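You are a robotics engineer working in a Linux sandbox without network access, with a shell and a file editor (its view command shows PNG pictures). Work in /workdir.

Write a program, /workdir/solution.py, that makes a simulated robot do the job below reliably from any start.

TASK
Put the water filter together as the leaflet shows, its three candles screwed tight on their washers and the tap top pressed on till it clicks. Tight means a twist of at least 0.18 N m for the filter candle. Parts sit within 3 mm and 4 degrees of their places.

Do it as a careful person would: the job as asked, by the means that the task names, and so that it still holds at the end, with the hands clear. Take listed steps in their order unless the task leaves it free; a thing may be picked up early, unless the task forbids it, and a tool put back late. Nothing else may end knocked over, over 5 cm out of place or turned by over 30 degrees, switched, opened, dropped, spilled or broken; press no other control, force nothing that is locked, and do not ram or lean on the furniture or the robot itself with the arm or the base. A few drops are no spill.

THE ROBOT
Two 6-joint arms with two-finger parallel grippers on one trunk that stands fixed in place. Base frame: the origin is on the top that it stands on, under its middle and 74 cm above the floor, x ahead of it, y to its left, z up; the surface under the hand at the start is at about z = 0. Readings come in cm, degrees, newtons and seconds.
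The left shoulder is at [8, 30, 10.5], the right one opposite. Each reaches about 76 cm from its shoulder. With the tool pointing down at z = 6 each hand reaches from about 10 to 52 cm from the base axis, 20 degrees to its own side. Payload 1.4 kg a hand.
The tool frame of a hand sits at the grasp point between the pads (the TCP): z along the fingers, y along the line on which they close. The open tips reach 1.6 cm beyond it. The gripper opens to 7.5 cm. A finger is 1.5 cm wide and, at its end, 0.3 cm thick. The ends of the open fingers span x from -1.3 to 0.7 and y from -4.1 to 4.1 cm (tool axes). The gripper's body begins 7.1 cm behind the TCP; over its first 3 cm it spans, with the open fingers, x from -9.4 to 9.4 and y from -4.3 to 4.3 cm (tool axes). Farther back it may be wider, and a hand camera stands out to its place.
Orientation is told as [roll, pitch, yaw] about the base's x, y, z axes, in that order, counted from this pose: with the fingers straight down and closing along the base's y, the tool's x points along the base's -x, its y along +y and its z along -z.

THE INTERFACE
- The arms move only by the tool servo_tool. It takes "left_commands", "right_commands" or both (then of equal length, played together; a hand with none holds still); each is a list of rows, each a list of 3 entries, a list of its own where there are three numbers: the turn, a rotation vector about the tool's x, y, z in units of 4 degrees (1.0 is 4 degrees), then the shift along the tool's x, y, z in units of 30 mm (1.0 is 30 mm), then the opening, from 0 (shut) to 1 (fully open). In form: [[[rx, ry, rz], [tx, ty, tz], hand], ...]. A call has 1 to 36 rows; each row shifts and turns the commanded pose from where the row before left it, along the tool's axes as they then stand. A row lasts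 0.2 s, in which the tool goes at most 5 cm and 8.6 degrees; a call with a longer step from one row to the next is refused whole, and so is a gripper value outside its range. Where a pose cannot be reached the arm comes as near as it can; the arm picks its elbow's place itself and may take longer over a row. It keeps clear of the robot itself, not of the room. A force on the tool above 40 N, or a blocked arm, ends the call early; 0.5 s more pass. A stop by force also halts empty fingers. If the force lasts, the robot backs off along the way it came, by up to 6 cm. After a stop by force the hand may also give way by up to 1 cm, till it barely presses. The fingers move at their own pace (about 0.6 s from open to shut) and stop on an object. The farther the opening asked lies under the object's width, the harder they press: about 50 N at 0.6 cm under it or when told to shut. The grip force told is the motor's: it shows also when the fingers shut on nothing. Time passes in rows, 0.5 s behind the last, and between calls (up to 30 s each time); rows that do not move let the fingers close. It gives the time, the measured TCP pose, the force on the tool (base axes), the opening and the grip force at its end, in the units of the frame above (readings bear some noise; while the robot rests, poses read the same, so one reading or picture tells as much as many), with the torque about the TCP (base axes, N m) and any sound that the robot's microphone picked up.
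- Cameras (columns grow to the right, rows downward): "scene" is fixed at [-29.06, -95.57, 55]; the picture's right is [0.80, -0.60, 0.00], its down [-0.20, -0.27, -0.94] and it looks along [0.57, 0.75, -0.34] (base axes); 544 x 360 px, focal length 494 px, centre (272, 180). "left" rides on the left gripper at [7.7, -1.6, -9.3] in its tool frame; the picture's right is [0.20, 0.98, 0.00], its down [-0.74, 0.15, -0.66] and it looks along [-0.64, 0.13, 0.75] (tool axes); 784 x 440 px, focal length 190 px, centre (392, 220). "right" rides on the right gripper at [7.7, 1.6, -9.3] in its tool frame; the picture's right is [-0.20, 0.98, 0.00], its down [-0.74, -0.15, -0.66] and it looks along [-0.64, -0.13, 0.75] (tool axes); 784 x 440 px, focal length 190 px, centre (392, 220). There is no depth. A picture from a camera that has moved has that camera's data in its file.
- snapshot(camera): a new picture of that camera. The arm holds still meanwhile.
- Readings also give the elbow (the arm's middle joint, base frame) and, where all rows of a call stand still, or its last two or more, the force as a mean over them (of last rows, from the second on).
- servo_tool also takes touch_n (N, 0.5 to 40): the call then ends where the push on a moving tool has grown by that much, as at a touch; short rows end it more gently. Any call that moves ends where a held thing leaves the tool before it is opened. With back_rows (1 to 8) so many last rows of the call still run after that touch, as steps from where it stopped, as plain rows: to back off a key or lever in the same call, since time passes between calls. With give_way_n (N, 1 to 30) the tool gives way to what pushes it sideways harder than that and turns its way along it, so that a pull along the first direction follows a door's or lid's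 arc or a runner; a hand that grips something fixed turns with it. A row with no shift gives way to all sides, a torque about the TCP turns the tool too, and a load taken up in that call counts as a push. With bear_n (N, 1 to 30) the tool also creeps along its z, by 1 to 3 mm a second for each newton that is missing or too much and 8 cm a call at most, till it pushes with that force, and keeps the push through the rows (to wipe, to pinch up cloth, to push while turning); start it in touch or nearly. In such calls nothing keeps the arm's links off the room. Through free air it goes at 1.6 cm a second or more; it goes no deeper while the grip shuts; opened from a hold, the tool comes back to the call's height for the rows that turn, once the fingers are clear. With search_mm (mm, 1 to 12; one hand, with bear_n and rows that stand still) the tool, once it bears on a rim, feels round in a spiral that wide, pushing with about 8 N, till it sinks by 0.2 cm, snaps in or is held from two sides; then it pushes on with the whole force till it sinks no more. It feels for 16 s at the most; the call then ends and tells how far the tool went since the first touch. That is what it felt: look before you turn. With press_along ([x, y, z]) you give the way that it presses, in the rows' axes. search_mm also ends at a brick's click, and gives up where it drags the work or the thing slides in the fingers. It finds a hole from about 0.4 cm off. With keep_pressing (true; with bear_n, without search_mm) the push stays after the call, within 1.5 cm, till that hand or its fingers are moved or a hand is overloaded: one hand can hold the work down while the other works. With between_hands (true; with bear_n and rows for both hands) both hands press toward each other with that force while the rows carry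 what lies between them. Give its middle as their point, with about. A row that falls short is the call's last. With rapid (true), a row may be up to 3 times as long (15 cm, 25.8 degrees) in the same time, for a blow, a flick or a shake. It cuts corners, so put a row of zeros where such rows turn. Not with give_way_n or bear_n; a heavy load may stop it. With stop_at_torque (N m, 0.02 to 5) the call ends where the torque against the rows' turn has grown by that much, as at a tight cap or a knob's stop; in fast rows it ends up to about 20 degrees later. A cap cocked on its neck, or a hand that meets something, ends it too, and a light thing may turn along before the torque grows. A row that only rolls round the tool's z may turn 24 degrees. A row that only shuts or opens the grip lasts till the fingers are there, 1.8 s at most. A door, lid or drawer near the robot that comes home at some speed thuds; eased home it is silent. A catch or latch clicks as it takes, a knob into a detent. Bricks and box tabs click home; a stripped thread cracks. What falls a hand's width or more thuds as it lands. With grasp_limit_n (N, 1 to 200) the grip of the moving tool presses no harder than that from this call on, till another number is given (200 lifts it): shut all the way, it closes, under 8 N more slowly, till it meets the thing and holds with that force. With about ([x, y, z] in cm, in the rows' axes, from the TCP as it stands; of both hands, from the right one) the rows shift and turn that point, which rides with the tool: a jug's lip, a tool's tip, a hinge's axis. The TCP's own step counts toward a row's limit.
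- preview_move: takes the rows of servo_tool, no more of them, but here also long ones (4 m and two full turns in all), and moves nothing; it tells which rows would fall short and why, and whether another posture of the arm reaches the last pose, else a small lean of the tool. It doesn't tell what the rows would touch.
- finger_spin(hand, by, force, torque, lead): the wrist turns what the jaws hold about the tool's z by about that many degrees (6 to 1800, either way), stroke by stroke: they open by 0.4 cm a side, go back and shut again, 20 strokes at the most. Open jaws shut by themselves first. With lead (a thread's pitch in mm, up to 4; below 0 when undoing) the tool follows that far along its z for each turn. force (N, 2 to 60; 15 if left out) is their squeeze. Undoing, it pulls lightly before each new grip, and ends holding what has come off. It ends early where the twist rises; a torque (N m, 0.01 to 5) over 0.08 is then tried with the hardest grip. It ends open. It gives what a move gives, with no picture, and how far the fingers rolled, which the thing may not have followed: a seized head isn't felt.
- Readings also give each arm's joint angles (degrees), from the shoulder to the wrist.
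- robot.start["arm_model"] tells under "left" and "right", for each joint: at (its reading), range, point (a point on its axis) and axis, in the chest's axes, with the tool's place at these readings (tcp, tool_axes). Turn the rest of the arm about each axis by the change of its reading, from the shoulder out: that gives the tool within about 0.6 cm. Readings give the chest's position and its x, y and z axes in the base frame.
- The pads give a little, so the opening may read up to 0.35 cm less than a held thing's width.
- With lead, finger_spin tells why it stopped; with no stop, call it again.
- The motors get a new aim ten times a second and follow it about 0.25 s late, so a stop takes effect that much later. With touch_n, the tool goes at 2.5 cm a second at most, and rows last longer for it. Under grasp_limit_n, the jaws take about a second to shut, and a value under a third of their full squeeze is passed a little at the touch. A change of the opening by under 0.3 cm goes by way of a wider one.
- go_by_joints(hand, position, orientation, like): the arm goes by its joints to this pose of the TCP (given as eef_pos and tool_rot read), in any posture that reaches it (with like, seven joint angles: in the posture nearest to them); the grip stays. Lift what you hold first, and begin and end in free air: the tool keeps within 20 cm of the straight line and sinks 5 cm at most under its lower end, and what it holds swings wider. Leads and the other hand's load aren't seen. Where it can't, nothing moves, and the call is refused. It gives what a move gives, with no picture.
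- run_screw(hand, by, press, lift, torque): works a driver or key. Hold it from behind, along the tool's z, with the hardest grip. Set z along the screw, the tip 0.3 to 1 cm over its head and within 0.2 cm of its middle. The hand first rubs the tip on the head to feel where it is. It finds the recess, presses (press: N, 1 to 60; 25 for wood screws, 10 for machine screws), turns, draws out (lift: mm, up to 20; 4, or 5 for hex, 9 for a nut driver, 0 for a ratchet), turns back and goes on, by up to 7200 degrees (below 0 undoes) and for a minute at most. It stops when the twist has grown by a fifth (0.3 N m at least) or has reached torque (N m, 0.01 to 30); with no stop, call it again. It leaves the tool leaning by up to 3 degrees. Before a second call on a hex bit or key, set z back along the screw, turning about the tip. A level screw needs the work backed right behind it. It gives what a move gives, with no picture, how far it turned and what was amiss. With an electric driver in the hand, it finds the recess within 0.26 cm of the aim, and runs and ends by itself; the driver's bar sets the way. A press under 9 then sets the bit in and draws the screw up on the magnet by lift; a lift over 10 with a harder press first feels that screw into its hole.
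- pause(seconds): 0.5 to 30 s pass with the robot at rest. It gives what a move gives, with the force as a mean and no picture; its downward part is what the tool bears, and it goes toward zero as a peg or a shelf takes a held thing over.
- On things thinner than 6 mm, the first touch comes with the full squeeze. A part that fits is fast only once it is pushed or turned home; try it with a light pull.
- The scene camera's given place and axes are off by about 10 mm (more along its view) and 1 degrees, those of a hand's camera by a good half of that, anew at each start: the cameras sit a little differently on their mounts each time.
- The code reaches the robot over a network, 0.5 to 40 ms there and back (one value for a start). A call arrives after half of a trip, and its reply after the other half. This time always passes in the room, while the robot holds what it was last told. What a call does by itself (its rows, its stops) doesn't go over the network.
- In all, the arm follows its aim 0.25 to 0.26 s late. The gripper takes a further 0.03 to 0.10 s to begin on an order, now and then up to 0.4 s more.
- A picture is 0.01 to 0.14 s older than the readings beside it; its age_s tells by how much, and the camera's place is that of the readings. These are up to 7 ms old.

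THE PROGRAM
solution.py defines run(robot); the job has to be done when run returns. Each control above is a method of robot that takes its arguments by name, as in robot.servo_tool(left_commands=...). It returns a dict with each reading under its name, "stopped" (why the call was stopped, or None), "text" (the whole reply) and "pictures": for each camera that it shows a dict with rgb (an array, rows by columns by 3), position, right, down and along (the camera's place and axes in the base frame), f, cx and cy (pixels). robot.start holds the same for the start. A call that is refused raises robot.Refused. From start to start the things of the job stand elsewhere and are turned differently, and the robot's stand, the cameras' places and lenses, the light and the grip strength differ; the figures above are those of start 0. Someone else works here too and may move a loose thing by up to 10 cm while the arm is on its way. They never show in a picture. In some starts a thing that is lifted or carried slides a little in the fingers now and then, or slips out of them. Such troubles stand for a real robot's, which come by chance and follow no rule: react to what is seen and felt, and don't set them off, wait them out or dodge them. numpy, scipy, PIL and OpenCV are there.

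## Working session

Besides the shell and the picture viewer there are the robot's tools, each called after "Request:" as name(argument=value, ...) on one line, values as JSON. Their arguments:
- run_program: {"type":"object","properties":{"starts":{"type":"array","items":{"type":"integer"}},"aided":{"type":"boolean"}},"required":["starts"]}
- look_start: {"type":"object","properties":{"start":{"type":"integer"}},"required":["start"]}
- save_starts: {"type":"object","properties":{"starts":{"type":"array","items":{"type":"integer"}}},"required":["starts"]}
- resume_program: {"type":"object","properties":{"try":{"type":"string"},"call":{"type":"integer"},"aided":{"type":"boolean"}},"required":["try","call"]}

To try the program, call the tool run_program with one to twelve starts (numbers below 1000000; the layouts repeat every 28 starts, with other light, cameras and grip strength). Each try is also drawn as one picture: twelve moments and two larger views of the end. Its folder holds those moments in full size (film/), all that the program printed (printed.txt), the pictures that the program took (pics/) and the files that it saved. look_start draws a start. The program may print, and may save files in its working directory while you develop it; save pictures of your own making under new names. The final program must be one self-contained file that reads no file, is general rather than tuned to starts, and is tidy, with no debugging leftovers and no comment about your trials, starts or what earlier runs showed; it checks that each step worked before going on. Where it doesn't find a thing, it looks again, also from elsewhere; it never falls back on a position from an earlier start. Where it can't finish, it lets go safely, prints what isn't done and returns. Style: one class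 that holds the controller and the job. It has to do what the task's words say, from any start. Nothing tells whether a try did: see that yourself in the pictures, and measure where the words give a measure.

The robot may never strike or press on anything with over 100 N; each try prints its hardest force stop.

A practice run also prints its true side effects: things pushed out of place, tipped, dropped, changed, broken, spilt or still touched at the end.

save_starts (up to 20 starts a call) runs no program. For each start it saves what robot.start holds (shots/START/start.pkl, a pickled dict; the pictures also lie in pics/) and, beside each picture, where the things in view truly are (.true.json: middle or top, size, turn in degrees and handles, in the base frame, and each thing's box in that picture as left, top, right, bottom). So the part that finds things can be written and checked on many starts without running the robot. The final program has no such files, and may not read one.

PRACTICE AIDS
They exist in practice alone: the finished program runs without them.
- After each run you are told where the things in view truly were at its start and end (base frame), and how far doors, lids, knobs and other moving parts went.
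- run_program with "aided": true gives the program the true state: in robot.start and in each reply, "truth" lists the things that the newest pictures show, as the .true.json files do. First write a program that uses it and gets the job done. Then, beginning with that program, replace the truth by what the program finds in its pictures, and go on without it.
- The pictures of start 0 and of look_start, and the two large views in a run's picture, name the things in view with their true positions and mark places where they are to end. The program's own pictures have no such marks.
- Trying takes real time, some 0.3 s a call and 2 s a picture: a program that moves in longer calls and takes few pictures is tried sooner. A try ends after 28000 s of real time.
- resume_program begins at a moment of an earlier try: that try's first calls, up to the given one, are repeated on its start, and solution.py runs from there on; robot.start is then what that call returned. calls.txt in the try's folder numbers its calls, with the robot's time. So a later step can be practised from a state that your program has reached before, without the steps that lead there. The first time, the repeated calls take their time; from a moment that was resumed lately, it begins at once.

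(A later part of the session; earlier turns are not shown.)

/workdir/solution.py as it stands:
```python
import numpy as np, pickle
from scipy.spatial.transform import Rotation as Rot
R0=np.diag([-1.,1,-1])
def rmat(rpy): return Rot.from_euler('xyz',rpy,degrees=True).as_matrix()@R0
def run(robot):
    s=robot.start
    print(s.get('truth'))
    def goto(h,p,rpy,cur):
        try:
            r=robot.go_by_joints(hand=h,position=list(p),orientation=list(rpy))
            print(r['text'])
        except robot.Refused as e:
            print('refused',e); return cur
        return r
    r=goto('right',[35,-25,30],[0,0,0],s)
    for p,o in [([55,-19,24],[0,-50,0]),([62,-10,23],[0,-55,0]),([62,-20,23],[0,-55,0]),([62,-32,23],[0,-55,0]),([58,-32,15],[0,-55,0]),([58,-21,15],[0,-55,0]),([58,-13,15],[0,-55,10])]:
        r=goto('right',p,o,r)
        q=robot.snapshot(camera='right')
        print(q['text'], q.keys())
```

Request:
run_program(starts=[0], aided=true)

```text
start 0: the program ran to its end; ended at 7 s after 15 calls; force stops 0; side effects: none; picture: runs/004_start0/film.png
truly, at the start (base frame, cm): water filter base middle [39.7, 5.0, 8.8], turned -90.0 degrees; tap seal middle [14.9, 20.3, 1.3], turned -97.0 degrees; candle deck middle [33.4, 37.1, 2.1], turned 26.0 degrees; sealing washer middle [31.2, -11.0, 0.4], turned 179.0 degrees; sealing washer middle [11.5, 5.6, 0.4], turned 3.0 degrees; sealing washer middle [15.1, -2.4, 0.4], turned -176.0 degrees; upper tank middle [58.7, 30.9, 5.6], turned -97.0 degrees; filter lid middle [30.5, -25.5, 1.4], turned -90.0 degrees; strainer cup middle [47.4, -11.7, 1.4], turned 20.0 degrees; filler cap middle [46.6, -24.1, 1.5], turned -148.0 degrees; filter candle middle [26.1, 19.4, 4.2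], turned -81.0 degrees; filter candle middle [21.0, 8.3, 4.2], turned -37.0 degrees; filter candle middle [12.6, -11.6, 4.2], turned 104.0 degrees; idli mould middle [46.5, -42.3, 2.1], turned -110.0 degrees; idli mould middle [30.0, -43.3, 2.1], turned -55.0 degrees; water filter leaflet middle [66.9, -19.4, 13.3], turned -89.0 degrees
truly, at the end (base frame, cm): water filter base middle [39.7, 5.0, 8.8], turned -90.0 degrees; tap seal middle [14.9, 20.3, 1.3], turned -97.0 degrees; candle deck middle [33.4, 37.1, 2.1], turned 26.0 degrees; sealing washer middle [31.2, -11.0, 0.4], turned 179.0 degrees; sealing washer middle [11.5, 5.6, 0.4], turned 3.0 degrees; sealing washer middle [15.1, -2.4, 0.4], turned -176.0 degrees; upper tank middle [58.7, 30.9, 5.6], turned -97.0 degrees; filter lid middle [30.5, -25.5, 1.4], turned -90.0 degrees; strainer cup middle [47.4, -11.7, 1.4], turned 20.0 degrees; filler cap middle [46.6, -24.1, 1.5], turned -148.0 degrees; filter candle middle [26.1, 19.4, 4.2], turned -81.0 degrees; filter candle middle [21.0, 8.3, 4.2], turned -37.0 degrees; filter candle middle [12.6, -11.6, 4.2], turned 104.0 degrees; water filter leaflet middle [66.9, -19.4, 13.3], turned -89.0 degrees; idli mould middle [46.5, -42.3, 2.1], turned -110.0 degrees; idli mould middle [30.0, -43.3, 2.1], turned -55.0 degrees
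grip_force: 0.1
right_joint angles: [-2.9, 29.0, 0.0, 59.8, 36.8, 88.2, -1.2]
right_elbow: [20.89, -30.48, 33.73]
chest position: [-0.02, 0.01, 10.5]
chest axes: [[1.0, 0.0, 0.0], [0.0, 1.0, 0.0], [0.0, 0.0, 1.0]]
taken dict_keys(['stopped', 'text', 'taken', 'truth', 'pictures'])
time_s: 5.2
left_eef_pos: [39.72, 29.67, 11.37]
left_tool_rot: [-0.2, 1.2, 0.0]
left_contact_force: [-0.4, -0.7, -0.6]
left_torque: [0.01, 0.01, 0.0]
left_finger_gap: 7.49
left_grip_force: 0.0
left_joint angles: [0.4, 25.7, 0.0, 75.8, 79.7, 89.8, 0.4]
left_elbow: [19.56, 29.92, 34.1]
right_eef_pos: [58.1, -32.11, 14.91]
right_tool_rot: [0.2, -54.9, -0.6]
right_contact_force: [2.3, 0.4, 1.2]
right_torque: [-0.02, 0.07, -0.02]
right_finger_gap: 7.49
right_grip_force: 0.1
right_joint angles: [-2.9, 17.7, 0.0, 93.6, 13.9, 87.9, -1.3]
right_elbow: [16.0, -30.58, 35.68]
chest position: [-0.02, 0.01, 10.5]
chest axes: [[1.0, 0.0, 0.0], [0.0, 1.0, 0.0], [0.0, 0.0, 1.0]]
taken dict_keys(['stopped', 'text', 'taken', 'truth', 'pictures'])
time_s: 6.1
left_eef_pos: [39.72, 29.74, 11.37]
left_tool_rot: [-0.2, 1.2, 0.1]
left_contact_force: [1.2, 0.0, 0.3]
left_torque: [-0.01, 0.0, 0.03]
left_finger_gap: 7.49
left_grip_force: 0.1
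left_joint angles: [0.3, 25.7, 0.0, 75.8, 79.7, 89.8, 0.4]
left_elbow: [19.56, 29.92, 34.1]
right_eef_pos: [57.93, -20.79, 15.09]
right_tool_rot: [0.3, -55.2, 0.0]
right_contact_force: [-3.2, -0.8, -0.6]
right_torque: [0.01, -0.04, 0.01]
right_finger_gap: 7.49
right_grip_force: 0.1
right_joint angles: [12.6, 19.3, 0.0, 91.1, 15.0, 100.0, 7.2]
right_elbow: [16.71, -27.75, 35.27]
chest position: [-0.02, 0.01, 10.5]
chest axes: [[1.0, 0.0, 0.0], [0.0, 1.0, 0.0], [0.0, 0.0, 1.0]]
taken dict_keys(['stopped', 'text', 'taken', 'truth', 'pictures'])
time_s: 6.9
left_eef_pos: [39.72, 29.68, 11.37]
left_tool_rot: [-0.2, 1.2, 0.0]
left_contact_force: [-0.1, 0.1, 0.4]
left_torque: [-0.02, 0.01, -0.03]
left_finger_gap: 7.49
left_grip_force: 0.0
left_joint angles: [0.4, 25.7, 0.0, 75.8, 79.7, 89.8, 0.4]
left_elbow: [19.56, 29.92, 34.1]
right_eef_pos: [57.97, -13.04, 15.16]
right_tool_rot: [0.2, -55.4, 9.5]
right_contact_force: [-2.3, -0.6, -0.8]
right_torque: [-0.01, -0.03, 0.02]
right_finger_gap: 7.49
right_grip_force: 0.1
right_joint angles: [20.2, 23.3, 0.0, 85.7, 16.1, 98.6, 6.1]
right_elbow: [17.88, -25.44, 34.73]
chest position: [-0.02, 0.01, 10.5]
chest axes: [[1.0, 0.0, 0.0], [0.0, 1.0, 0.0], [0.0, 0.0, 1.0]]
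taken dict_keys(['stopped', 'text', 'taken', 'truth', 'pictures'])
```

```bash
cd /workdir; ls -R runs/004_start0; cat runs/004_start0/calls.txt; head -c 3000 runs/004_start0/printed.txt | tail -c 500; python3 - <<'E'
import cv2,glob,numpy as np
fs=sorted(glob.glob('runs/004_start0/pics/*right.png'))
print(fs)
ims=[cv2.resize(cv2.imread(f)[::-1,::-1],None,fx=1.2,fy=1.2,interpolation=cv2.INTER_CUBIC) for f in fs[-6:]]
cv2.imwrite('v/a.png',np.vstack([np.hstack(ims[i:i+2]) for i in (0,2,4)]))
E
```

```text
runs/004_start0:
calls.txt
film
film.png
pics
printed.txt
solution.py

runs/004_start0/film:
00_0s.png
01_0s.png
02_0s.png
03_5s.png
04_5s.png
05_5s.png
06_5s.png
07_5s.png
08_5s.png
09_7s.png
10_7s.png
11_7s.png

runs/004_start0/pics:
000_left.json
000_left.png
000_right.json
000_right.png
000_scene.json
000_scene.png
003_right.json
003_right.png
005_right.json
005_right.png
007_right.json
007_right.png
009_right.json
009_right.png
012_right.json
012_right.png
014_right.json
014_right.png
016_right.json
016_right.png
1 1.0 s go_by_joints
2 1.0 s snapshot
3 2.1 s go_by_joints
4 2.1 s snapshot
5 3.1 s go_by_joints
6 3.2 s snapshot
7 4.0 s go_by_joints
8 4.1 s snapshot
9 5.2 s go_by_joints
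10 5.2 s snapshot
11 6.1 s go_by_joints
12 6.1 s snapshot
13 6.9 s go_by_joints
14 6.9 s snapshot
ol_rot: [0.3, -49.8, -0.1]
right_contact_force: [-2.0, -1.6, -1.7]
right_torque: [-0.02, -0.02, -0.02]
right_finger_gap: 7.49
right_grip_force: 0.0
right_joint angles: [15.7, 20.3, 0.0, 65.9, 45.0, 101.6, 10.3]
right_elbow: [16.86, -27.12, 35.39]
chest position: [-0.02, 0.01, 10.5]
chest axes: [[1.0, 0.0, 0.0], [0.0, 1.0, 0.0], [0.0, 0.0, 1.0]]
taken dict_keys(['stopped', 'text', 'taken', 'truth', 'pictures'])
time_s: 2.1
left_eef_pos: [39.72, 29.69, 11.37]
left_tool_rot: [-0.2, 1.2, 0.0]
left_c['runs/004_start0/pics/000_right.png', 'runs/004_start0/pics/003_right.png', 'runs/004_start0/pics/005_right.png', 'runs/004_start0/pics/007_right.png', 'runs/004_start0/pics/009_right.png', 'runs/004_start0/pics/012_right.png', 'runs/004_start0/pics/014_right.png', 'runs/004_start0/pics/016_right.png']
```

View /workdir/v/a.png

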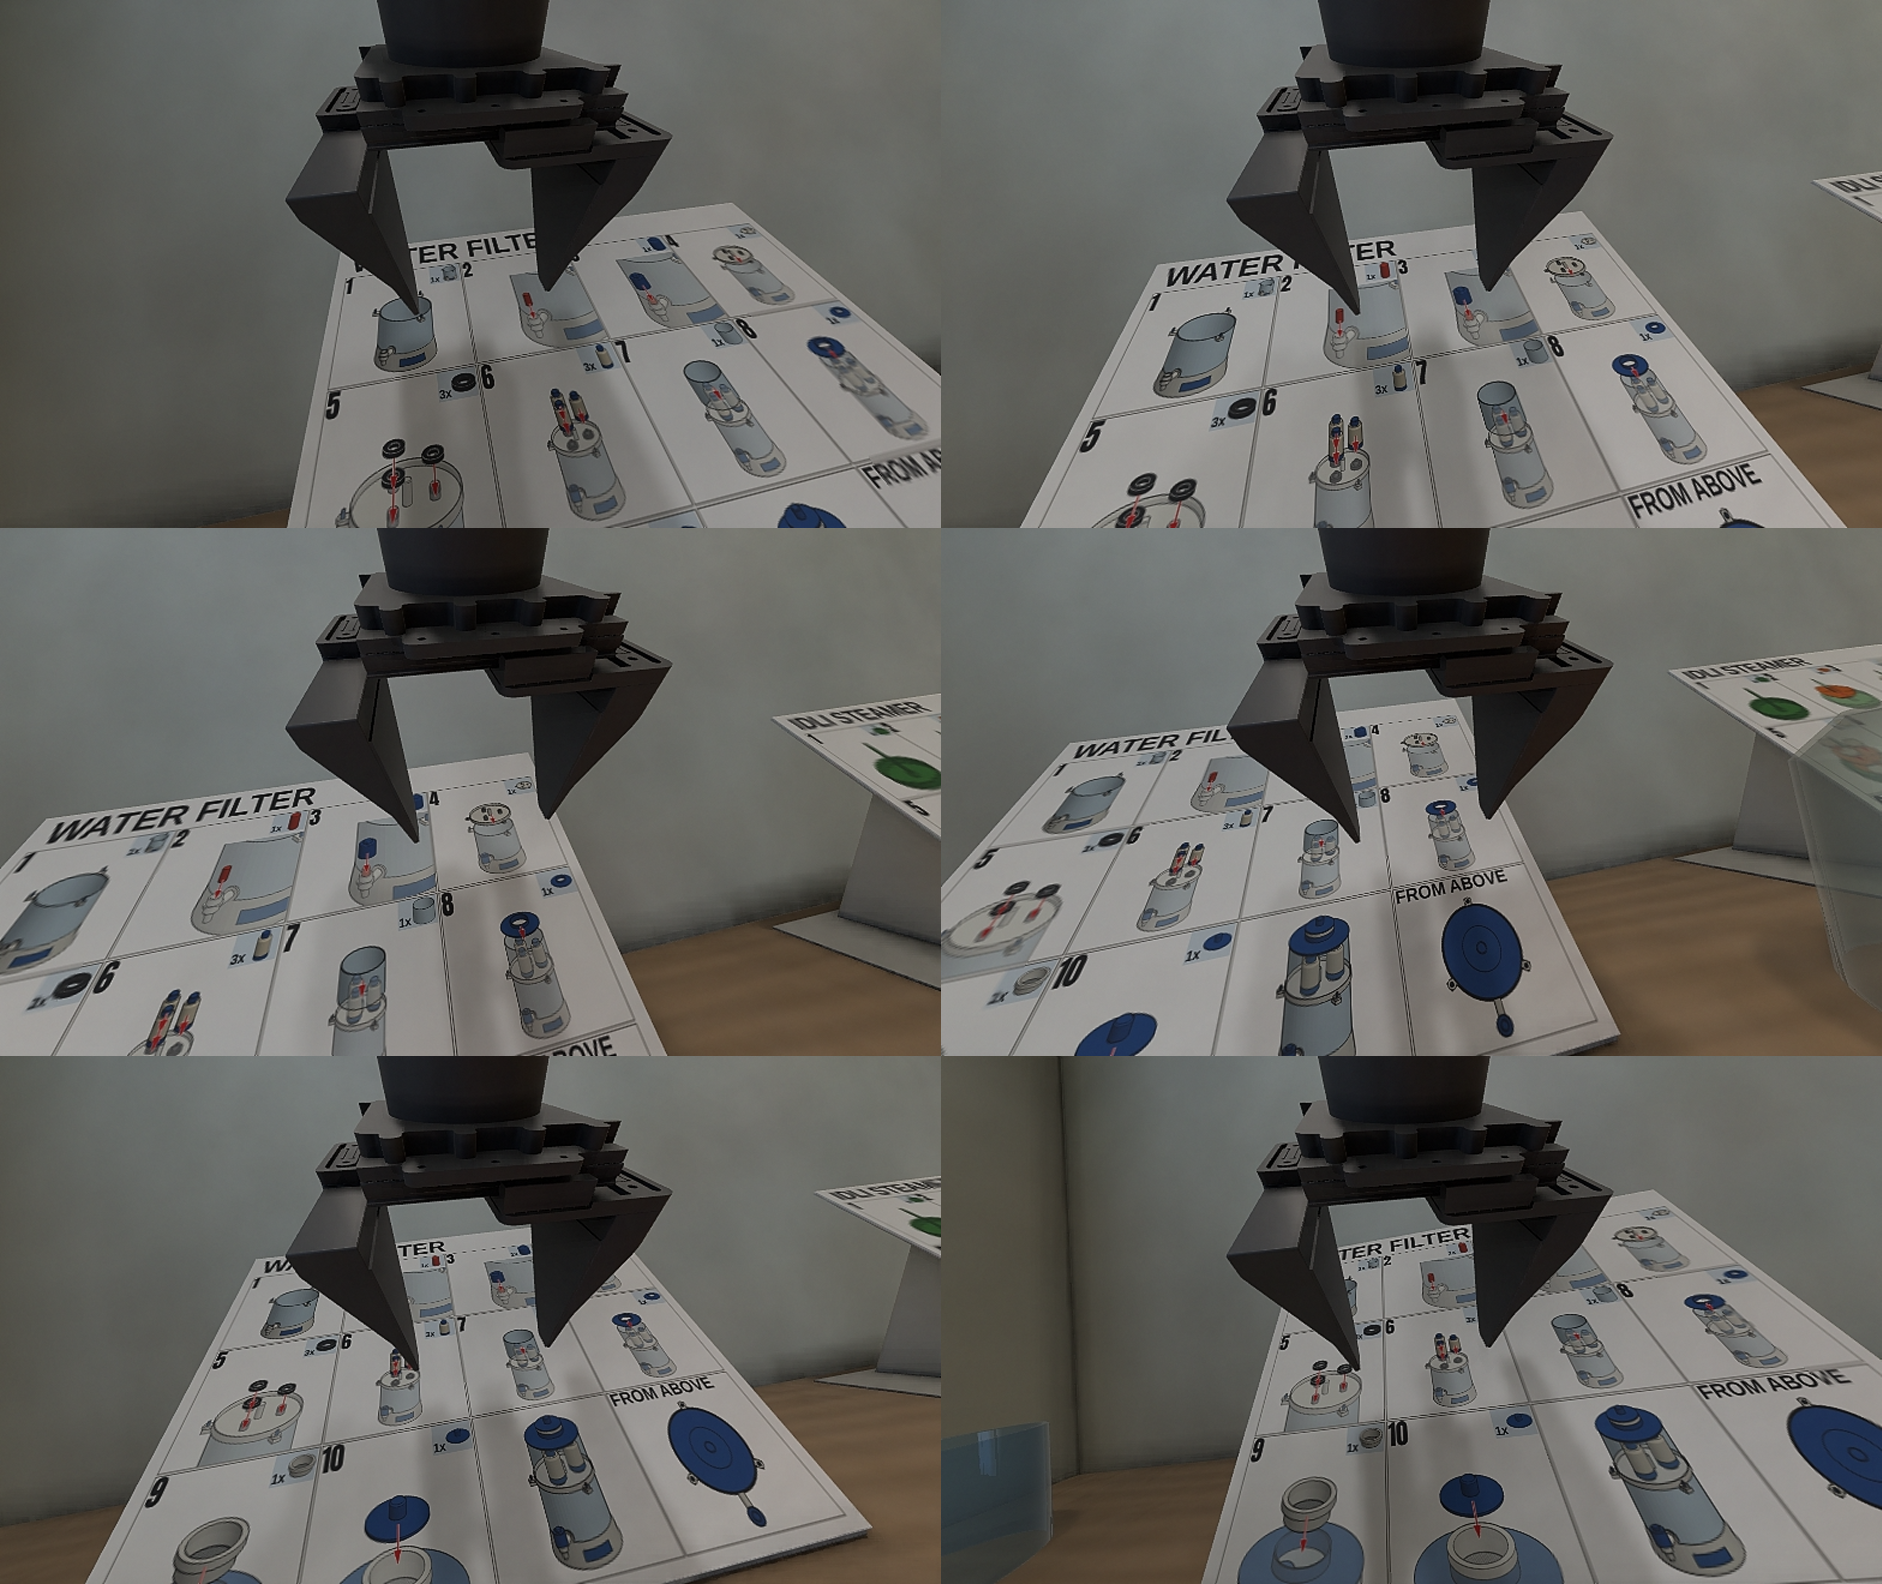

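```bash
cd /workdir; cat > dev/rect.py <<'E'
import cv2,glob,numpy as np,json
fs=sorted(glob.glob('runs/004_start0/pics/*right.png'))[2:]
o=np.array([57.6,2,0.3]); ex=np.array([0,-1,0.]); ez=np.array([17,0,26.2]); ez/=np.linalg.norm(ez)
S=40
out=[]
for f in fs:
    c=json.load(open(f[:-3]+'json')); im=cv2.imread(f)
    u,v=np.meshgrid(np.arange(44*S)/S,np.arange(34*S)/S)
    P=o+u[...,None]*ex+(33-v[...,None])*ez-np.array(c['position'])
    z=P@c['along']; X=P@c['right']/z*c['f']+c['cx']-.5; Y=P@c['down']/z*c['f']+c['cy']-.5
    r=cv2.remap(im,X.astype('f4'),Y.astype('f4'),cv2.INTER_CUBIC)
    out.append(cv2.convertScaleAbs(r,alpha=1.6))
cv2.imwrite('v/a.png',out[0][:900]);cv2.imwrite('v/b.png',out[2][:900]);cv2.imwrite('v/c.png',np.hstack([out[5][800:,:900],out[3][800:,900:]]))
E
python3 dev/rect.py
```

```text
(no output)
```

View /workdir/v/b.png

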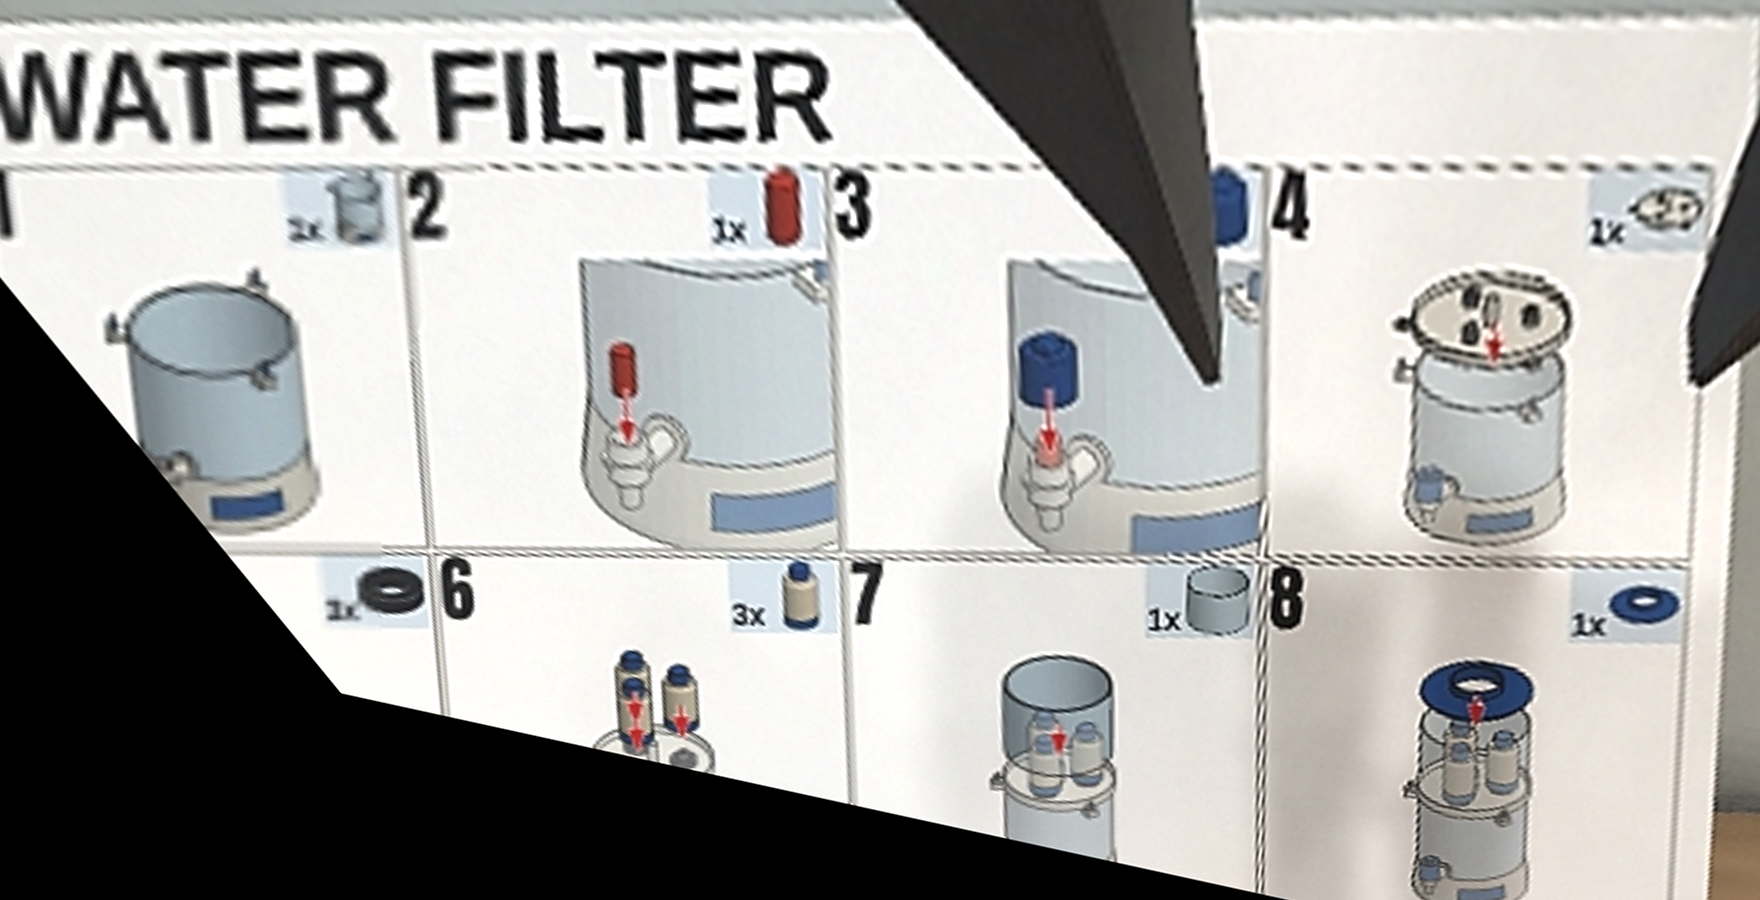

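View /workdir/v/c.png

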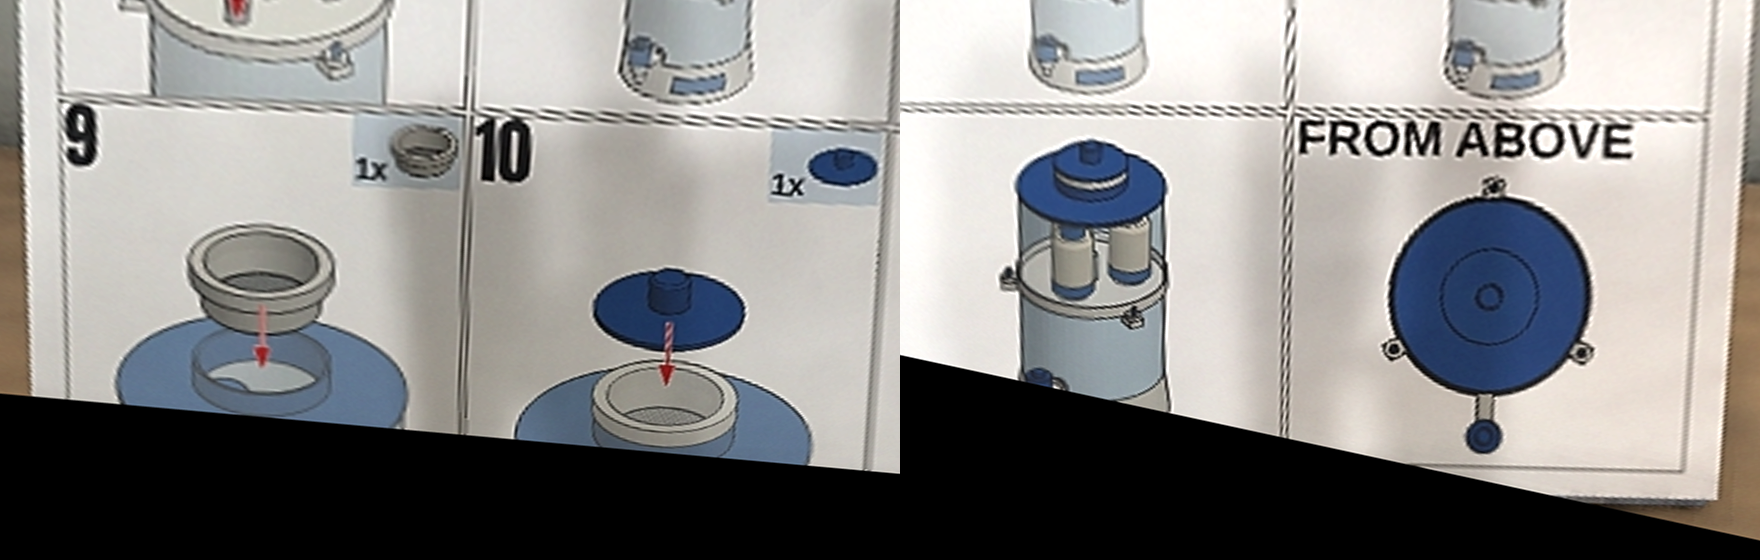

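```bash
cd /workdir; pip list 2>/dev/null | head -40; which gcc g++ cc; cat > dev/kin.py <<'E'
import numpy as np
from scipy.spatial.transform import Rotation as Rot
R0=np.diag([-1.,1,-1])
def rmat(rpy): return Rot.from_euler('xyz',rpy,degrees=True).as_matrix()@R0
def rpy_of(R): return Rot.from_matrix(R@R0).as_euler('xyz',degrees=True)
def Rz(a): c,s=np.cos(np.radians(a)),np.sin(np.radians(a)); return np.array([[c,-s,0],[s,c,0],[0,0,1.]])
def Ry(a): c,s=np.cos(np.radians(a)),np.sin(np.radians(a)); return np.array([[c,0,s],[0,1.,0],[-s,0,c]])
def Rx(a): c,s=np.cos(np.radians(a)),np.sin(np.radians(a)); return np.array([[1.,0,0],[0,c,-s],[0,s,c]])
def pose(R,p):
    T=np.eye(4);T[:3,:3]=R;T[:3,3]=p;return T
SH={'left':np.array([6,30,10.5]),'right':np.array([6,-30,10.5])}
LO=np.array([-148,-88,2,-88,2,-118.]);HI=np.array([173,118,175,88,178,118.])
def fk(h,q):
    s=-1 if h=='left' else 1
    R=Rz(s*q[0]);p=SH[h]+R@[2,0,0]
    R=R@Ry(q[1]);p=p+R@[0,0,26.4]
    R=R@Ry(q[2]);p=p+R@[-6,0,24.5]
    R=R@Ry(q[3]);p=p+R@[0,0,7.4]
    R=R@Rx(s*(q[4]-90))@Rz(s*q[5])
    return pose(R,p+R@[4.4,0,16.63])
def ik(h,T):
    s=-1 if h=='left' else 1
    R=T[:3,:3];W=T[:3,3]-R@[4.4,0,16.63]-SH[h]
    a=np.degrees(np.arctan2(W[1],W[0]))
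    M=Rz(-a)@R
    b=np.degrees(np.arctan2(M[0,2],M[2,2]))%360; c=-np.degrees(np.arcsin(M[1,2])); d=np.degrees(np.arctan2(M[1,0],M[1,1]))
    r=np.hypot(W[0],W[1])-2-7.4*np.sin(np.radians(b)); z=W[2]-7.4*np.cos(np.radians(b))
    L2=np.hypot(6,24.5);cs=(r*r+z*z-26.4**2-L2**2)/(2*26.4*L2)
    if abs(cs)>1: return None
    e=np.arccos(cs); q2=np.degrees(np.arctan2(r,z)-np.arctan2(L2*np.sin(e),26.4+L2*cs)); q3=np.degrees(e+np.arctan2(6,24.5))
    return np.array([s*a,q2,q3,b-q2-q3,90+s*c,s*d])
def margin(q): return -99 if q is None else min((q-LO).min(),(HI-q).min())
if __name__=='__main__':
    import pickle
    for s in (0,1,16,19):
        d=pickle.load(open(f'shots/{s}/start.pkl','rb'))
        for h in SH:
            q=np.delete(d[h+'_joint angles'],2);T=fk(h,q)
            print(T[:3,3].round(2),d[h+'_eef_pos'],rpy_of(T[:3,:3]).round(1),d[h+'_tool_rot'],ik(h,T).round(1),q)
    print('min tilt by r (cols) z (rows)')
    rs=range(10,70,4);print('   ',*[f'{r:6d}' for r in rs])
    for z in (1,5,10,15,20,25,30,35,40):
        o=[]
        for r in rs:
            ok=[t for t in range(-40,91) if margin(ik('left',pose(rmat([0,-t,0]),[6+r,30,z])))>1]
            o.append(f'{ok[0]:3d}-{ok[-1]:2d}' if ok else '      ')
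        print(f'{z:3d}',*o)
E
python3 dev/kin.py
```

```text
[39.71 29.73 11.36] [39.72, 29.7, 11.37] [-0.2  1.3  0.1] [-0.2, 1.2, 0.0] [ 0.3 25.7 75.8 79.8 89.8  0.4] [ 0.3 25.7 75.8 79.8 89.8  0.4]
[ 39.83 -29.68  12.04] [39.85, -29.7, 12.01] [ 0.2  1.6 -0. ] [0.2, 1.6, 0.0] [ 0.4 26.4 73.3 81.9 89.8  0.4] [ 0.4 26.4 73.3 81.9 89.8  0.4]
[15.98 53.37 14.7 ] [16.0, 53.39, 14.69] [ 0.4 -0.   0.4] [0.5, 0.0, 0.4] [-58.3   0.3  99.3  80.   90.2 -57.9] [-58.3   0.3  99.3  80.   90.2 -57.9]
[ 30.75 -29.73  12.52] [30.72, -29.72, 12.53] [ 0.2  1.  -0.1] [0.2, 1.1, -0.1] [ 0.4  5.1 99.4 76.5 89.8  0.5] [ 0.4  5.1 99.4 76.5 89.8  0.5]
[18.87 62.66 11.91] [18.83, 62.66, 11.89] [ 1.2 -0.5  0.2] [1.1, -0.5, 0.2] [-62.1  20.4  81.7  76.6  90.1 -61.9] [-62.1  20.4  81.7  76.6  90.1 -61.9]
[ 39.64 -29.68  12.35] [39.62, -29.71, 12.33] [0.2 1.9 0.1] [0.2, 2.0, 0.0] [ 0.4 26.3 72.8 82.8 89.8  0.3] [ 0.4 26.3 72.8 82.8 89.8  0.3]
[30.12 24.26 12.03] [30.12, 24.26, 12.01] [-0.4 -0.2  0.1] [-0.4, -0.2, 0.1] [ 11.2   3.8 101.7  74.2  89.7  11.3] [ 11.2   3.8 101.7  74.2  89.7  11.3]
[ 39.79 -29.68  12.04] [39.76, -29.7, 12.03] [0.2 1.7 0.1] [0.2, 1.8, 0.0] [ 0.4 26.4 73.3 82.  89.8  0.3] [ 0.4 26.4 73.3 82.  89.8  0.3]
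min tilt by r (cols) z (rows)
        10     14     18     22     26     30     34     38     42     46     50     54     58     62     66
  1 -40-38 -40-47 -40-51 -40-53 -36-58 -29-66 -23-77 -16-79  -9-82  -1-85   8-88  17-90  26-90  35-90  44-90
  5 -40-43 -40-51 -40-60 -35-64 -29-66 -23-71 -17-82 -11-85  -4-87   3-89  11-90  20-90  29-90  38-90  47-90
 10 -29-50 -28-57 -25-65 -21-76 -18-77 -13-81  -9-89  -3-90   2-90   8-90  16-90  25-90  33-90  42-90  51-90
 15   3-50  -5-65  -7-72  -7-83  -5-89  -3-90   1-90   5-90  10-90  15-90  22-90  31-90  39-90  47-90  56-90
 20  25-50  15-69   9-81   7-90   7-90   8-90  11-90  14-90  18-90  23-90  30-90  38-90  45-90  53-90  61-90
 25  38-50  29-69  24-90  20-90  19-90  19-90  21-90  23-90  27-90  32-90  38-90  45-90  52-90  60-90  68-90
 30  49-50  41-69  36-90  32-90  30-90  30-90  31-90  33-90  36-90  41-90  47-90  53-90  60-90  67-90  75-90
 35         51-69  46-90  43-90  41-90  40-90  41-90  43-90  46-90  51-90  56-90  62-90  68-90  75-90  84-90
 40         60-69  56-90  53-90  51-90  50-90  51-90  53-90  57-90  61-90  66-90  71-90  77-90  84-90       which: no gcc in (/usr/local/sbin:/usr/local/bin:/usr/sbin:/usr/bin:/sbin:/bin)
which: no g++ in (/usr/local/sbin:/usr/local/bin:/usr/sbin:/usr/bin:/sbin:/bin)
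which: no cc in (/usr/local/sbin:/usr/local/bin:/usr/sbin:/usr/bin:/sbin:/bin)
```

```bash
cd /workdir; sed -n '1,/^if __name__/p' dev/kin.py | head -n -1 > dev/k.py; cat > dev/x_lib.py <<'E'
import pickle, os
class Dev:
    def __init__(s,robot):
        s.r=robot; s.last=robot.start; s.log=[]; s.truth=robot.start.get('truth')
        s.cmd={h:s.meas(h) for h in SH}; s.open={h:1. for h in SH}
    def meas(s,h): return pose(rmat(s.last[h+'_tool_rot']),s.last[h+'_eef_pos'])
    def show(s,h,tag=''):
        l=s.last; e=np.linalg.inv(s.cmd[h])@s.meas(h)
        print(tag,'t',l['time_s'],l[h+'_eef_pos'],l[h+'_tool_rot'],'err',(s.meas(h)-s.cmd[h])[:3,3].round(2),np.degrees(Rot.from_matrix(e[:3,:3]).as_rotvec()).round(1),'F',l[h+'_contact_force'],'gap',l[h+'_finger_gap'],l[h+'_grip_force'],l['stopped'])
    def rows(s,h,Ts,op=None):
        out=[];A=s.cmd[h]
        for B in Ts:
            D=np.linalg.inv(A)@B
            out.append([(np.degrees(Rot.from_matrix(D[:3,:3]).as_rotvec())/4).tolist(),(D[:3,3]/3).tolist(),s.open[h]]);A=B
        return out
    def play(s,h,Ts,**kw):
        for i in range(0,len(Ts),36):
            s.last=s.r.servo_tool(**{h+'_commands':s.rows(h,Ts[i:i+36])},**kw); s.cmd[h]=Ts[i:i+36][-1]
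    def line(s,h,B,v=3.5,w=7,**kw):
        A=s.cmd[h];rv=Rot.from_matrix(A[:3,:3].T@B[:3,:3]).as_rotvec()
        n=int(max(np.linalg.norm(B[:3,3]-A[:3,3])/v,np.degrees(np.linalg.norm(rv))/w))+1
        s.play(h,[pose(A[:3,:3]@Rot.from_rotvec(rv*k/n).as_matrix(),A[:3,3]+(B[:3,3]-A[:3,3])*k/n) for k in range(1,n+1)],**kw)
    def joint(s,h,B):
        qa,qb=ik(h,s.cmd[h]),ik(h,B)
        if margin(qb)<0: print('unreachable',B[:3,3],qb); return False
        n=1
        while True:
            Ts=[fk(h,qa+(qb-qa)*k/n) for k in range(n+1)]
            if all(np.linalg.norm(a[:3,3]-b[:3,3])<4 and np.trace(a[:3,:3].T@b[:3,:3])>1+2*np.cos(np.radians(7.5)) for a,b in zip(Ts,Ts[1:])): break
            n+=1
        s.play(h,Ts[1:]); return True
    def snap(s,h,tag):
        q=s.r.snapshot(camera=h); p=q['pictures'][h]
        s.log.append(dict(tag=tag,h=h,pic=p,read={k:v for k,v in s.last.items() if k not in('pictures','text')},truth=q.get('truth')))
    def save(s): pickle.dump(s.log,open('log.pkl','wb'))
def tp(p,tilt,yaw,roll=0): return pose(Rz(yaw)@Ry(-tilt)@Rx(roll)@R0,p)
E
cat > dev/x1.py <<'E'
def run(robot):
    d=Dev(robot); h='left'
    print(robot.start.get('truth')[:2] if robot.start.get('truth') else None)
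    d.line(h,tp([36,33,16],10,0)); d.show(h); print(d.last['text'], d.last.keys(), d.last.get('pictures',{}).keys())
    d.line(h,tp([36,33,28],35,0)); d.show(h)
    for i in range(3): d.play(h,[d.cmd[h]]); d.show(h,'still')
    V=[('deck',[38,38,12],5,5),('deck',[37,37,8],10,0),('deck',[30,38,7],45,0),('deck',[38,38,16],10,30),('tank',[50,32,22],25,0),('tank',[50,31,12],40,0),('up',[38,30,28],35,0),
       ('base',[41,8,27],30,-35),('base',[36,10,23],40,-35),('base',[45,3,25],35,-35),('base',[30,14,22],55,-35),('tap',[27,7,21],12,-45),('tap',[27.5,6,13],10,-30),('tap',[27,5,12],20,-20),('up',[25,12,20],20,-40),('cand',[26,19,13],10,-20),('seal',[19,17,12],0,-45),('up',[25,12,25],30,-40)]
    for tag,p,t,y in V:
        if d.joint(h,tp(p,t,y)): d.show(h,tag); d.snap(h,tag)
    d.joint(h,tp([32,20,30],60,-10))
    h='right'
    V=[('up',[38,-28,20],20,0),('lid',[35,-25,9],10,5),('lid',[27,-25,5],50,5),('up',[38,-25,14],20,0),('cap',[48,-22,8],15,10),('cap',[45,-22,6],55,10),('up',[44,-20,12],25,15),('strainer',[47,-13,7],20,15),('up',[38,-18,14],15,15),('washer',[32,-11,4],5,20),('washer',[29,-12,4],40,30),('up',[30,-14,16],15,30),('cand',[14,-13,14],10,65),('tap',[26,0,14],20,55),('tap',[27,-1,9],40,50),('up',[28,-8,25],40,45)]
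    for tag,p,t,y in V:
        if d.joint(h,tp(p,t,y)): d.show(h,tag); d.snap(h,tag)
    d.joint(h,tp([30,10,30],75,60)); d.snap(h,'hand'); d.snap('left','hand')
    d.save()
E
cat dev/k.py dev/x_lib.py dev/x1.py > solution.py
```

```text
(no output)
```

Request:
run_program(starts=[0], aided=true)

```text
start 0: the program ran to its end; ended at 57 s after 77 calls; force stops 0; side effects: none; picture: runs/005_start0/film.png
truly, at the start (base frame, cm): water filter base middle [39.7, 5.0, 8.8], turned -90.0 degrees; tap seal middle [14.9, 20.3, 1.3], turned -97.0 degrees; candle deck middle [33.4, 37.1, 2.1], turned 26.0 degrees; sealing washer middle [31.2, -11.0, 0.4], turned 179.0 degrees; sealing washer middle [11.5, 5.6, 0.4], turned 3.0 degrees; sealing washer middle [15.1, -2.4, 0.4], turned -176.0 degrees; upper tank middle [58.7, 30.9, 5.6], turned -97.0 degrees; filter lid middle [30.5, -25.5, 1.4], turned -90.0 degrees; strainer cup middle [47.4, -11.7, 1.4], turned 20.0 degrees; filler cap middle [46.6, -24.1, 1.5], turned -148.0 degrees; filter candle middle [26.1, 19.4, 4.2], turned -81.0 degrees; filter candle middle [21.0, 8.3, 4.2], turned -37.0 degrees; filter candle middle [12.6, -11.6, 4.2], turned 104.0 degrees; idli mould middle [46.5, -42.3, 2.1], turned -110.0 degrees; idli mould middle [30.0, -43.3, 2.1], turned -55.0 degrees; water filter leaflet middle [66.9, -19.4, 13.3], turned -89.0 degrees
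truly, at the end (base frame, cm): water filter base middle [39.7, 5.0, 8.8], turned -90.0 degrees; tap seal middle [14.9, 20.3, 1.3], turned -97.0 degrees; candle deck middle [33.4, 37.1, 2.1], turned 26.0 degrees; sealing washer middle [31.2, -11.0, 0.4], turned 179.0 degrees; sealing washer middle [11.5, 5.6, 0.4], turned 3.0 degrees; sealing washer middle [15.1, -2.4, 0.4], turned -176.0 degrees; upper tank middle [58.7, 30.9, 5.6], turned -97.0 degrees; filter lid middle [30.5, -25.5, 1.4], turned -90.0 degrees; strainer cup middle [47.4, -11.7, 1.4], turned 20.0 degrees; filler cap middle [46.6, -24.1, 1.5], turned -148.0 degrees; filter candle middle [26.1, 19.4, 4.2], turned -81.0 degrees; filter candle middle [21.0, 8.3, 4.2], turned -37.0 degrees; filter candle middle [12.6, -11.6, 4.2], turned 104.0 degrees
1.2, 0.3, -2.6] gap 7.49 0.0 None
cand t 27.9 [25.94, 18.91, 13.01] [0.0, -9.9, -20.1] err [-0.06 -0.09  0.01] [0.  0.1 0.1] F [-0.2, -0.8, 0.5] gap 7.49 0.1 None
seal t 29.2 [19.13, 17.06, 12.1] [0.3, -0.1, -44.6] err [0.13 0.06 0.1 ] [-0.3 -0.1 -0.4] F [1.5, 0.1, 0.9] gap 7.49 0.0 None
up t 30.8 [24.75, 11.88, 24.89] [-0.3, -29.7, -39.8] err [-0.25 -0.12 -0.11] [ 0.2  0.3 -0.2] F [1.4, 0.0, 1.3] gap 7.49 0.0 None
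up t 33.7 [37.96, -28.14, 20.25] [-0.1, -19.8, 0.1] err [-0.04 -0.14  0.25] [ 0.1  0.2 -0.1] F [-1.2, 0.0, -0.1] gap 7.49 0.1 None
lid t 35.0 [35.0, -25.17, 9.25] [-0.1, -10.1, 5.1] err [-0.   -0.17  0.25] [ 0.1 -0.1 -0.1] F [-0.1, -0.4, 0.3] gap 7.49 0.0 None
lid t 36.8 [26.89, -25.1, 5.18] [-0.2, -49.7, 5.2] err [-0.11 -0.1   0.18] [ 0.   0.3 -0.1] F [1.2, -0.8, 1.5] gap 7.49 0.1 None
up t 38.3 [37.84, -25.04, 14.18] [0.0, -20.2, 0.1] err [-0.16 -0.04  0.18] [-0.  -0.2 -0.1] F [-1.5, -0.3, 0.0] gap 7.49 0.0 None
cap t 39.7 [48.04, -22.14, 8.31] [-0.2, -15.0, 9.9] err [ 0.04 -0.14  0.31] [0.2 0.  0.1] F [-2.5, -0.7, -1.4] gap 7.49 0.1 None
cap t 41.4 [45.23, -22.04, 5.94] [-0.2, -54.7, 9.9] err [ 0.23 -0.04 -0.06] [0.3 0.3 0.1] F [1.0, 0.5, -0.4] gap 7.49 0.0 None
up t 43.0 [43.79, -20.34, 11.98] [0.0, -25.2, 14.9] err [-0.21 -0.34 -0.02] [ 0.  -0.2  0.1] F [1.0, 0.3, -0.4] gap 7.49 0.1 None
strainer t 44.1 [47.24, -13.02, 7.17] [0.0, -20.3, 15.0] err [ 0.24 -0.02  0.17] [-0.  -0.3 -0. ] F [-2.2, -0.8, -1.0] gap 7.49 0.1 None
up t 45.4 [38.14, -17.91, 13.87] [0.1, -15.0, 14.8] err [ 0.14  0.09 -0.13] [-0.  -0.   0.2] F [2.3, 1.2, 1.0] gap 7.49 0.1 None
washer t 46.8 [32.13, -11.03, 4.34] [0.0, -5.3, 20.1] err [ 0.13 -0.03  0.34] [-0.  -0.3 -0.1] F [-0.2, 0.1, -0.3] gap 7.49 0.1 None
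washer t 48.5 [29.1, -11.94, 4.02] [0.1, -39.8, 29.6] err [0.1  0.06 0.02] [0.2 0.2 0.3] F [0.0, -1.7, -0.5] gap 7.49 0.1 None
up t 49.8 [29.9, -14.36, 16.04] [0.1, -15.1, 30.1] err [-0.1  -0.36  0.04] [-0.1 -0.1 -0.1] F [-2.2, -0.7, -0.9] gap 7.49 0.0 None
cand t 51.4 [14.18, -12.84, 13.77] [-0.2, -10.0, 64.7] err [ 0.18  0.16 -0.23] [0.3 0.  0.3] F [0.3, 0.1, 0.3] gap 7.49 0.2 None
tap t 52.9 [25.61, 0.05, 13.92] [-0.1, -19.9, 55.3] err [-0.39  0.05 -0.08] [-0.   0.1 -0.3] F [0.6, 0.8, 0.3] gap 7.49 0.1 None
tap t 54.0 [26.89, -0.87, 8.93] [0.3, -39.9, 50.0] err [-0.11  0.13 -0.07] [-0.3  0.1  0. ] F [0.8, 0.8, 0.6] gap 7.49 0.0 None
up t 55.6 [27.84, -7.85, 25.09] [-0.3, -39.7, 45.3] err [-0.16  0.15  0.09] [ 0.1  0.3 -0.2] F [-1.0, -0.3, -2.0] gap 7.49 0.1 None
```

```bash
cd /workdir; ls runs/005_start0; head -c 4500 runs/005_start0/printed.txt; cat > dev/sheet.py <<'E'
import pickle,sys,cv2,numpy as np
def sheet(ims,out,cols=2,sc=1.0):
    ims=[cv2.resize(i,None,fx=sc,fy=sc,interpolation=cv2.INTER_CUBIC if sc>1 else cv2.INTER_AREA) for i in ims]
    H=max(i.shape[0] for i in ims);W=max(i.shape[1] for i in ims)
    ims=[cv2.copyMakeBorder(i,0,H-i.shape[0],0,W-i.shape[1],0) for i in ims]
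    while len(ims)%cols: ims.append(np.zeros_like(ims[0]))
    cv2.imwrite(out,np.vstack([np.hstack(ims[i:i+cols]) for i in range(0,len(ims),cols)]))
if __name__=='__main__':
    L=pickle.load(open(sys.argv[1],'rb')); idx=[int(a) for a in sys.argv[2].split(',')]
    ims=[]
    for i in idx:
        im=cv2.convertScaleAbs(L[i]['pic']['rgb'][:,:,::-1].copy(),alpha=1.3); cv2.putText(im,f"{i} {L[i]['tag']}",(5,430),0,.7,(0,255,255),2); ims.append(im)
    sheet(ims,sys.argv[3] if len(sys.argv)>3 else 'v/a.png',2,1.2)
E
python3 dev/sheet.py runs/005_start0/log.pkl 0,1,2,4,7,8 v/a.png;python3 dev/sheet.py runs/005_start0/log.pkl 9,10,11,12,13,15 v/b.png
```

```text
calls.txt
film
film.png
log.pkl
pics
printed.txt
solution.py
[{'name': 'water filter base', 'centre': [39.7, 5.0, 8.8], 'size': [18.1, 23.6, 17.5], 'yaw': -90.0, 'tilt': 0, 'foot_top_z': [0.0, 17.5]}, {'name': 'tap seal', 'centre': [14.9, 20.3, 1.3], 'size': [1.3, 1.3, 2.5], 'yaw': -97.0, 'tilt': 0, 'foot_top_z': [0.0, 2.5]}]
 t 0.9 [35.96, 33.22, 15.78] [0.2, -10.0, 0.2] err [-0.04  0.22 -0.22] [-0.2  0.  -0.2] F [0.7, -0.6, 0.7] gap 7.49 0.1 None
time_s: 0.9
left_eef_pos: [35.96, 33.22, 15.78]
left_tool_rot: [0.2, -10.0, 0.2]
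left_contact_force: [0.7, -0.6, 0.7]
left_torque: [-0.01, 0.01, 0.03]
left_finger_gap: 7.49
left_grip_force: 0.1
left_joint angles: [-5.7, 7.2, 0.0, 88.6, 74.2, 89.2, -5.4]
left_elbow: [11.45, 30.26, 36.62]
right_eef_pos: [39.86, -29.66, 12.01]
right_tool_rot: [0.2, 1.6, 0.0]
right_contact_force: [-0.7, 0.2, -1.4]
right_torque: [0.0, 0.01, -0.02]
right_finger_gap: 7.49
right_grip_force: 0.0
right_joint angles: [0.4, 26.4, 0.0, 73.3, 81.8, 89.8, 0.4]
right_elbow: [19.72, -29.44, 34.11]
left joints allow a turn about the tool's z of: [110.0, -130.0]
chest position: [-0.02, 0.01, 10.5]
chest axes: [[1.0, 0.0, 0.0], [0.0, 1.0, 0.0], [0.0, 0.0, 1.0]] dict_keys(['stopped', 'text', 'time_s', 'left_eef_pos', 'left_tool_rot', 'left_contact_force', 'left_torque', 'left_finger_gap', 'left_grip_force', 'left_joint angles', 'left_elbow', 'right_eef_pos', 'right_tool_rot', 'right_contact_force', 'right_torque', 'right_finger_gap', 'right_grip_force', 'right_joint angles', 'right_elbow', "left joints allow a turn about the tool's z of", 'chest position', 'chest axes', 'truth', 'pictures']) dict_keys([])
 t 2.3 [36.14, 32.99, 27.56] [-0.1, -34.6, -0.1] err [ 0.14 -0.01 -0.44] [0.2 0.4 0.1] F [0.9, 0.7, -0.5] gap 7.49 0.0 None
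still t 3.0 [36.14, 32.98, 27.55] [-0.1, -34.6, -0.1] err [ 0.14 -0.02 -0.45] [0.2 0.4 0.1] F [0.7, 0.4, -0.6] gap 7.49 0.0 None
still t 3.7 [36.14, 32.99, 27.56] [-0.1, -34.6, -0.1] err [ 0.14 -0.01 -0.44] [0.2 0.4 0.1] F [-0.1, 0.5, 0.3] gap 7.49 0.0 None
still t 4.4 [36.14, 32.99, 27.56] [-0.1, -34.6, -0.1] err [ 0.14 -0.01 -0.44] [0.2 0.4 0.1] F [-0.3, -0.2, 0.5] gap 7.49 0.0 None
deck t 6.0 [38.13, 38.0, 12.37] [0.1, -5.3, 4.8] err [0.13 0.   0.37] [-0.1 -0.3  0.2] F [-1.2, -0.9, -1.2] gap 7.49 0.0 None
deck t 6.9 [37.05, 37.23, 8.12] [0.4, -10.0, 0.1] err [0.05 0.23 0.12] [-0.4  0.  -0.1] F [1.3, 0.7, 0.7] gap 7.49 0.1 None
deck t 8.4 [30.06, 38.29, 6.93] [0.0, -44.6, 0.0] err [ 0.06  0.29 -0.07] [-0.   0.4  0. ] F [1.2, -0.2, 0.5] gap 7.49 0.1 None
deck t 10.4 [37.79, 38.03, 16.07] [0.0, -10.2, 29.8] err [-0.21  0.03  0.07] [ 0.  -0.2  0.2] F [-2.3, -0.2, -1.5] gap 7.49 0.1 None
tank t 11.9 [49.92, 31.94, 22.21] [0.1, -25.1, 0.2] err [-0.08 -0.06  0.21] [-0.2 -0.1 -0.2] F [-0.8, 0.0, -2.1] gap 7.49 0.2 None
tank t 13.2 [50.04, 31.15, 11.81] [0.2, -39.6, 0.0] err [ 0.04  0.15 -0.19] [-0.2  0.4  0. ] F [2.0, -0.7, 1.1] gap 7.49 0.0 None
up t 15.0 [38.23, 29.86, 27.76] [0.1, -34.6, -0.4] err [ 0.23 -0.14 -0.24] [0.1 0.4 0.3] F [-0.5, 0.5, -1.8] gap 7.49 0.1 None
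base t 16.9 [40.96, 7.87, 26.9] [0.2, -29.9, -35.1] err [-0.04 -0.13 -0.1 ] [-0.2  0.1  0.1] F [-2.2, 2.4, -1.8] gap 7.49 0.1 None
base t 18.1 [36.01, 9.98, 22.87] [-0.3, -39.7, -34.8] err [ 0.01 -0.02 -0.13] [ 0.2  0.3 -0.2] F [1.4, -0.6, 1.3] gap 7.49 0.0 None
base t 19.4 [45.2, 3.12, 24.98] [-0.3, -35.2, -35.1] err [ 0.2   0.12 -0.02] [ 0.4 -0.2  0.1] F [1.8, -1.2, 1.4] gap 7.49 0.0 None
base t 21.4 [29.68, 13.96, 22.13] [0.0, -54.8, -34.9] err [-0.32 -0.04  0.13] [-0.1  0.2 -0.1] F [0.8, -1.8, 1.1] gap 7.49 0.0 None
tap t 23.1 [26.84, 7.13, 20.95] [0.1, -12.2, -45.0] err [-0.16  0.13 -0.05] [-0.1 -0.2 -0. ] F [-0.4, 2.5, -1.5] gap 7.49 0.0 None
tap t 24.4 [27.37, 5.92, 12.88] [-0.1, -9.9, -30.2] err [-0.13 -0.08 -0.12] [0.1 0.1 0.2] F [1.3, -2.1, 0.8] gap 7.49 0.1 None
tap t 25.6 [26.86, 5.04, 11.88] [-0.2, -19.8, -19.9] err [-0.14  0.04 -0.12] [ 0.2  0.2 -0.1] F [2.1, -1.2, 0.9] gap 7.49 0.1 None
up t 26.7 [24.95, 11.94, 19.79] [0.2, -19.9, -39.9] err [-0.05 -0.06 -0.21] [-0.2  0.1 -0.1] F [-1.2, 0.3, -2.6] gap 7.49 0.0 None
cand t 27.9 [25.94, 18.91, 13.01] [0.0, -9.9, -20.1] err [-0.06 -0.09  0.01] [0.  0.1 0.1] F [-0.2, -0.8, 0.5] gap 7.49 0.1 None
seal t 29.2 [19.13, 17.06, 12.1] [0.3, -0.1, -44.6] err [0.13 0.06 0.1 ] [-0.3 -0.1 -0.4] F [1.5, 0.1, 0.9] gap 7.49 0.0 None
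up t 30.8 [24.75, 11.88, 24.89] [-0.3, -29.7, -39.8] err [-0.25 -0.12 -0.11] [ 0.2  0.3 -0.2] F [1.4, 0.0, 1.3] gap 7.49 0.0 None
up t 33.7 [37.96, -28.14, 20.25] [-0.1, -19.8, 0.1] err [-0.04 -0.14  0.25] [ 0
```

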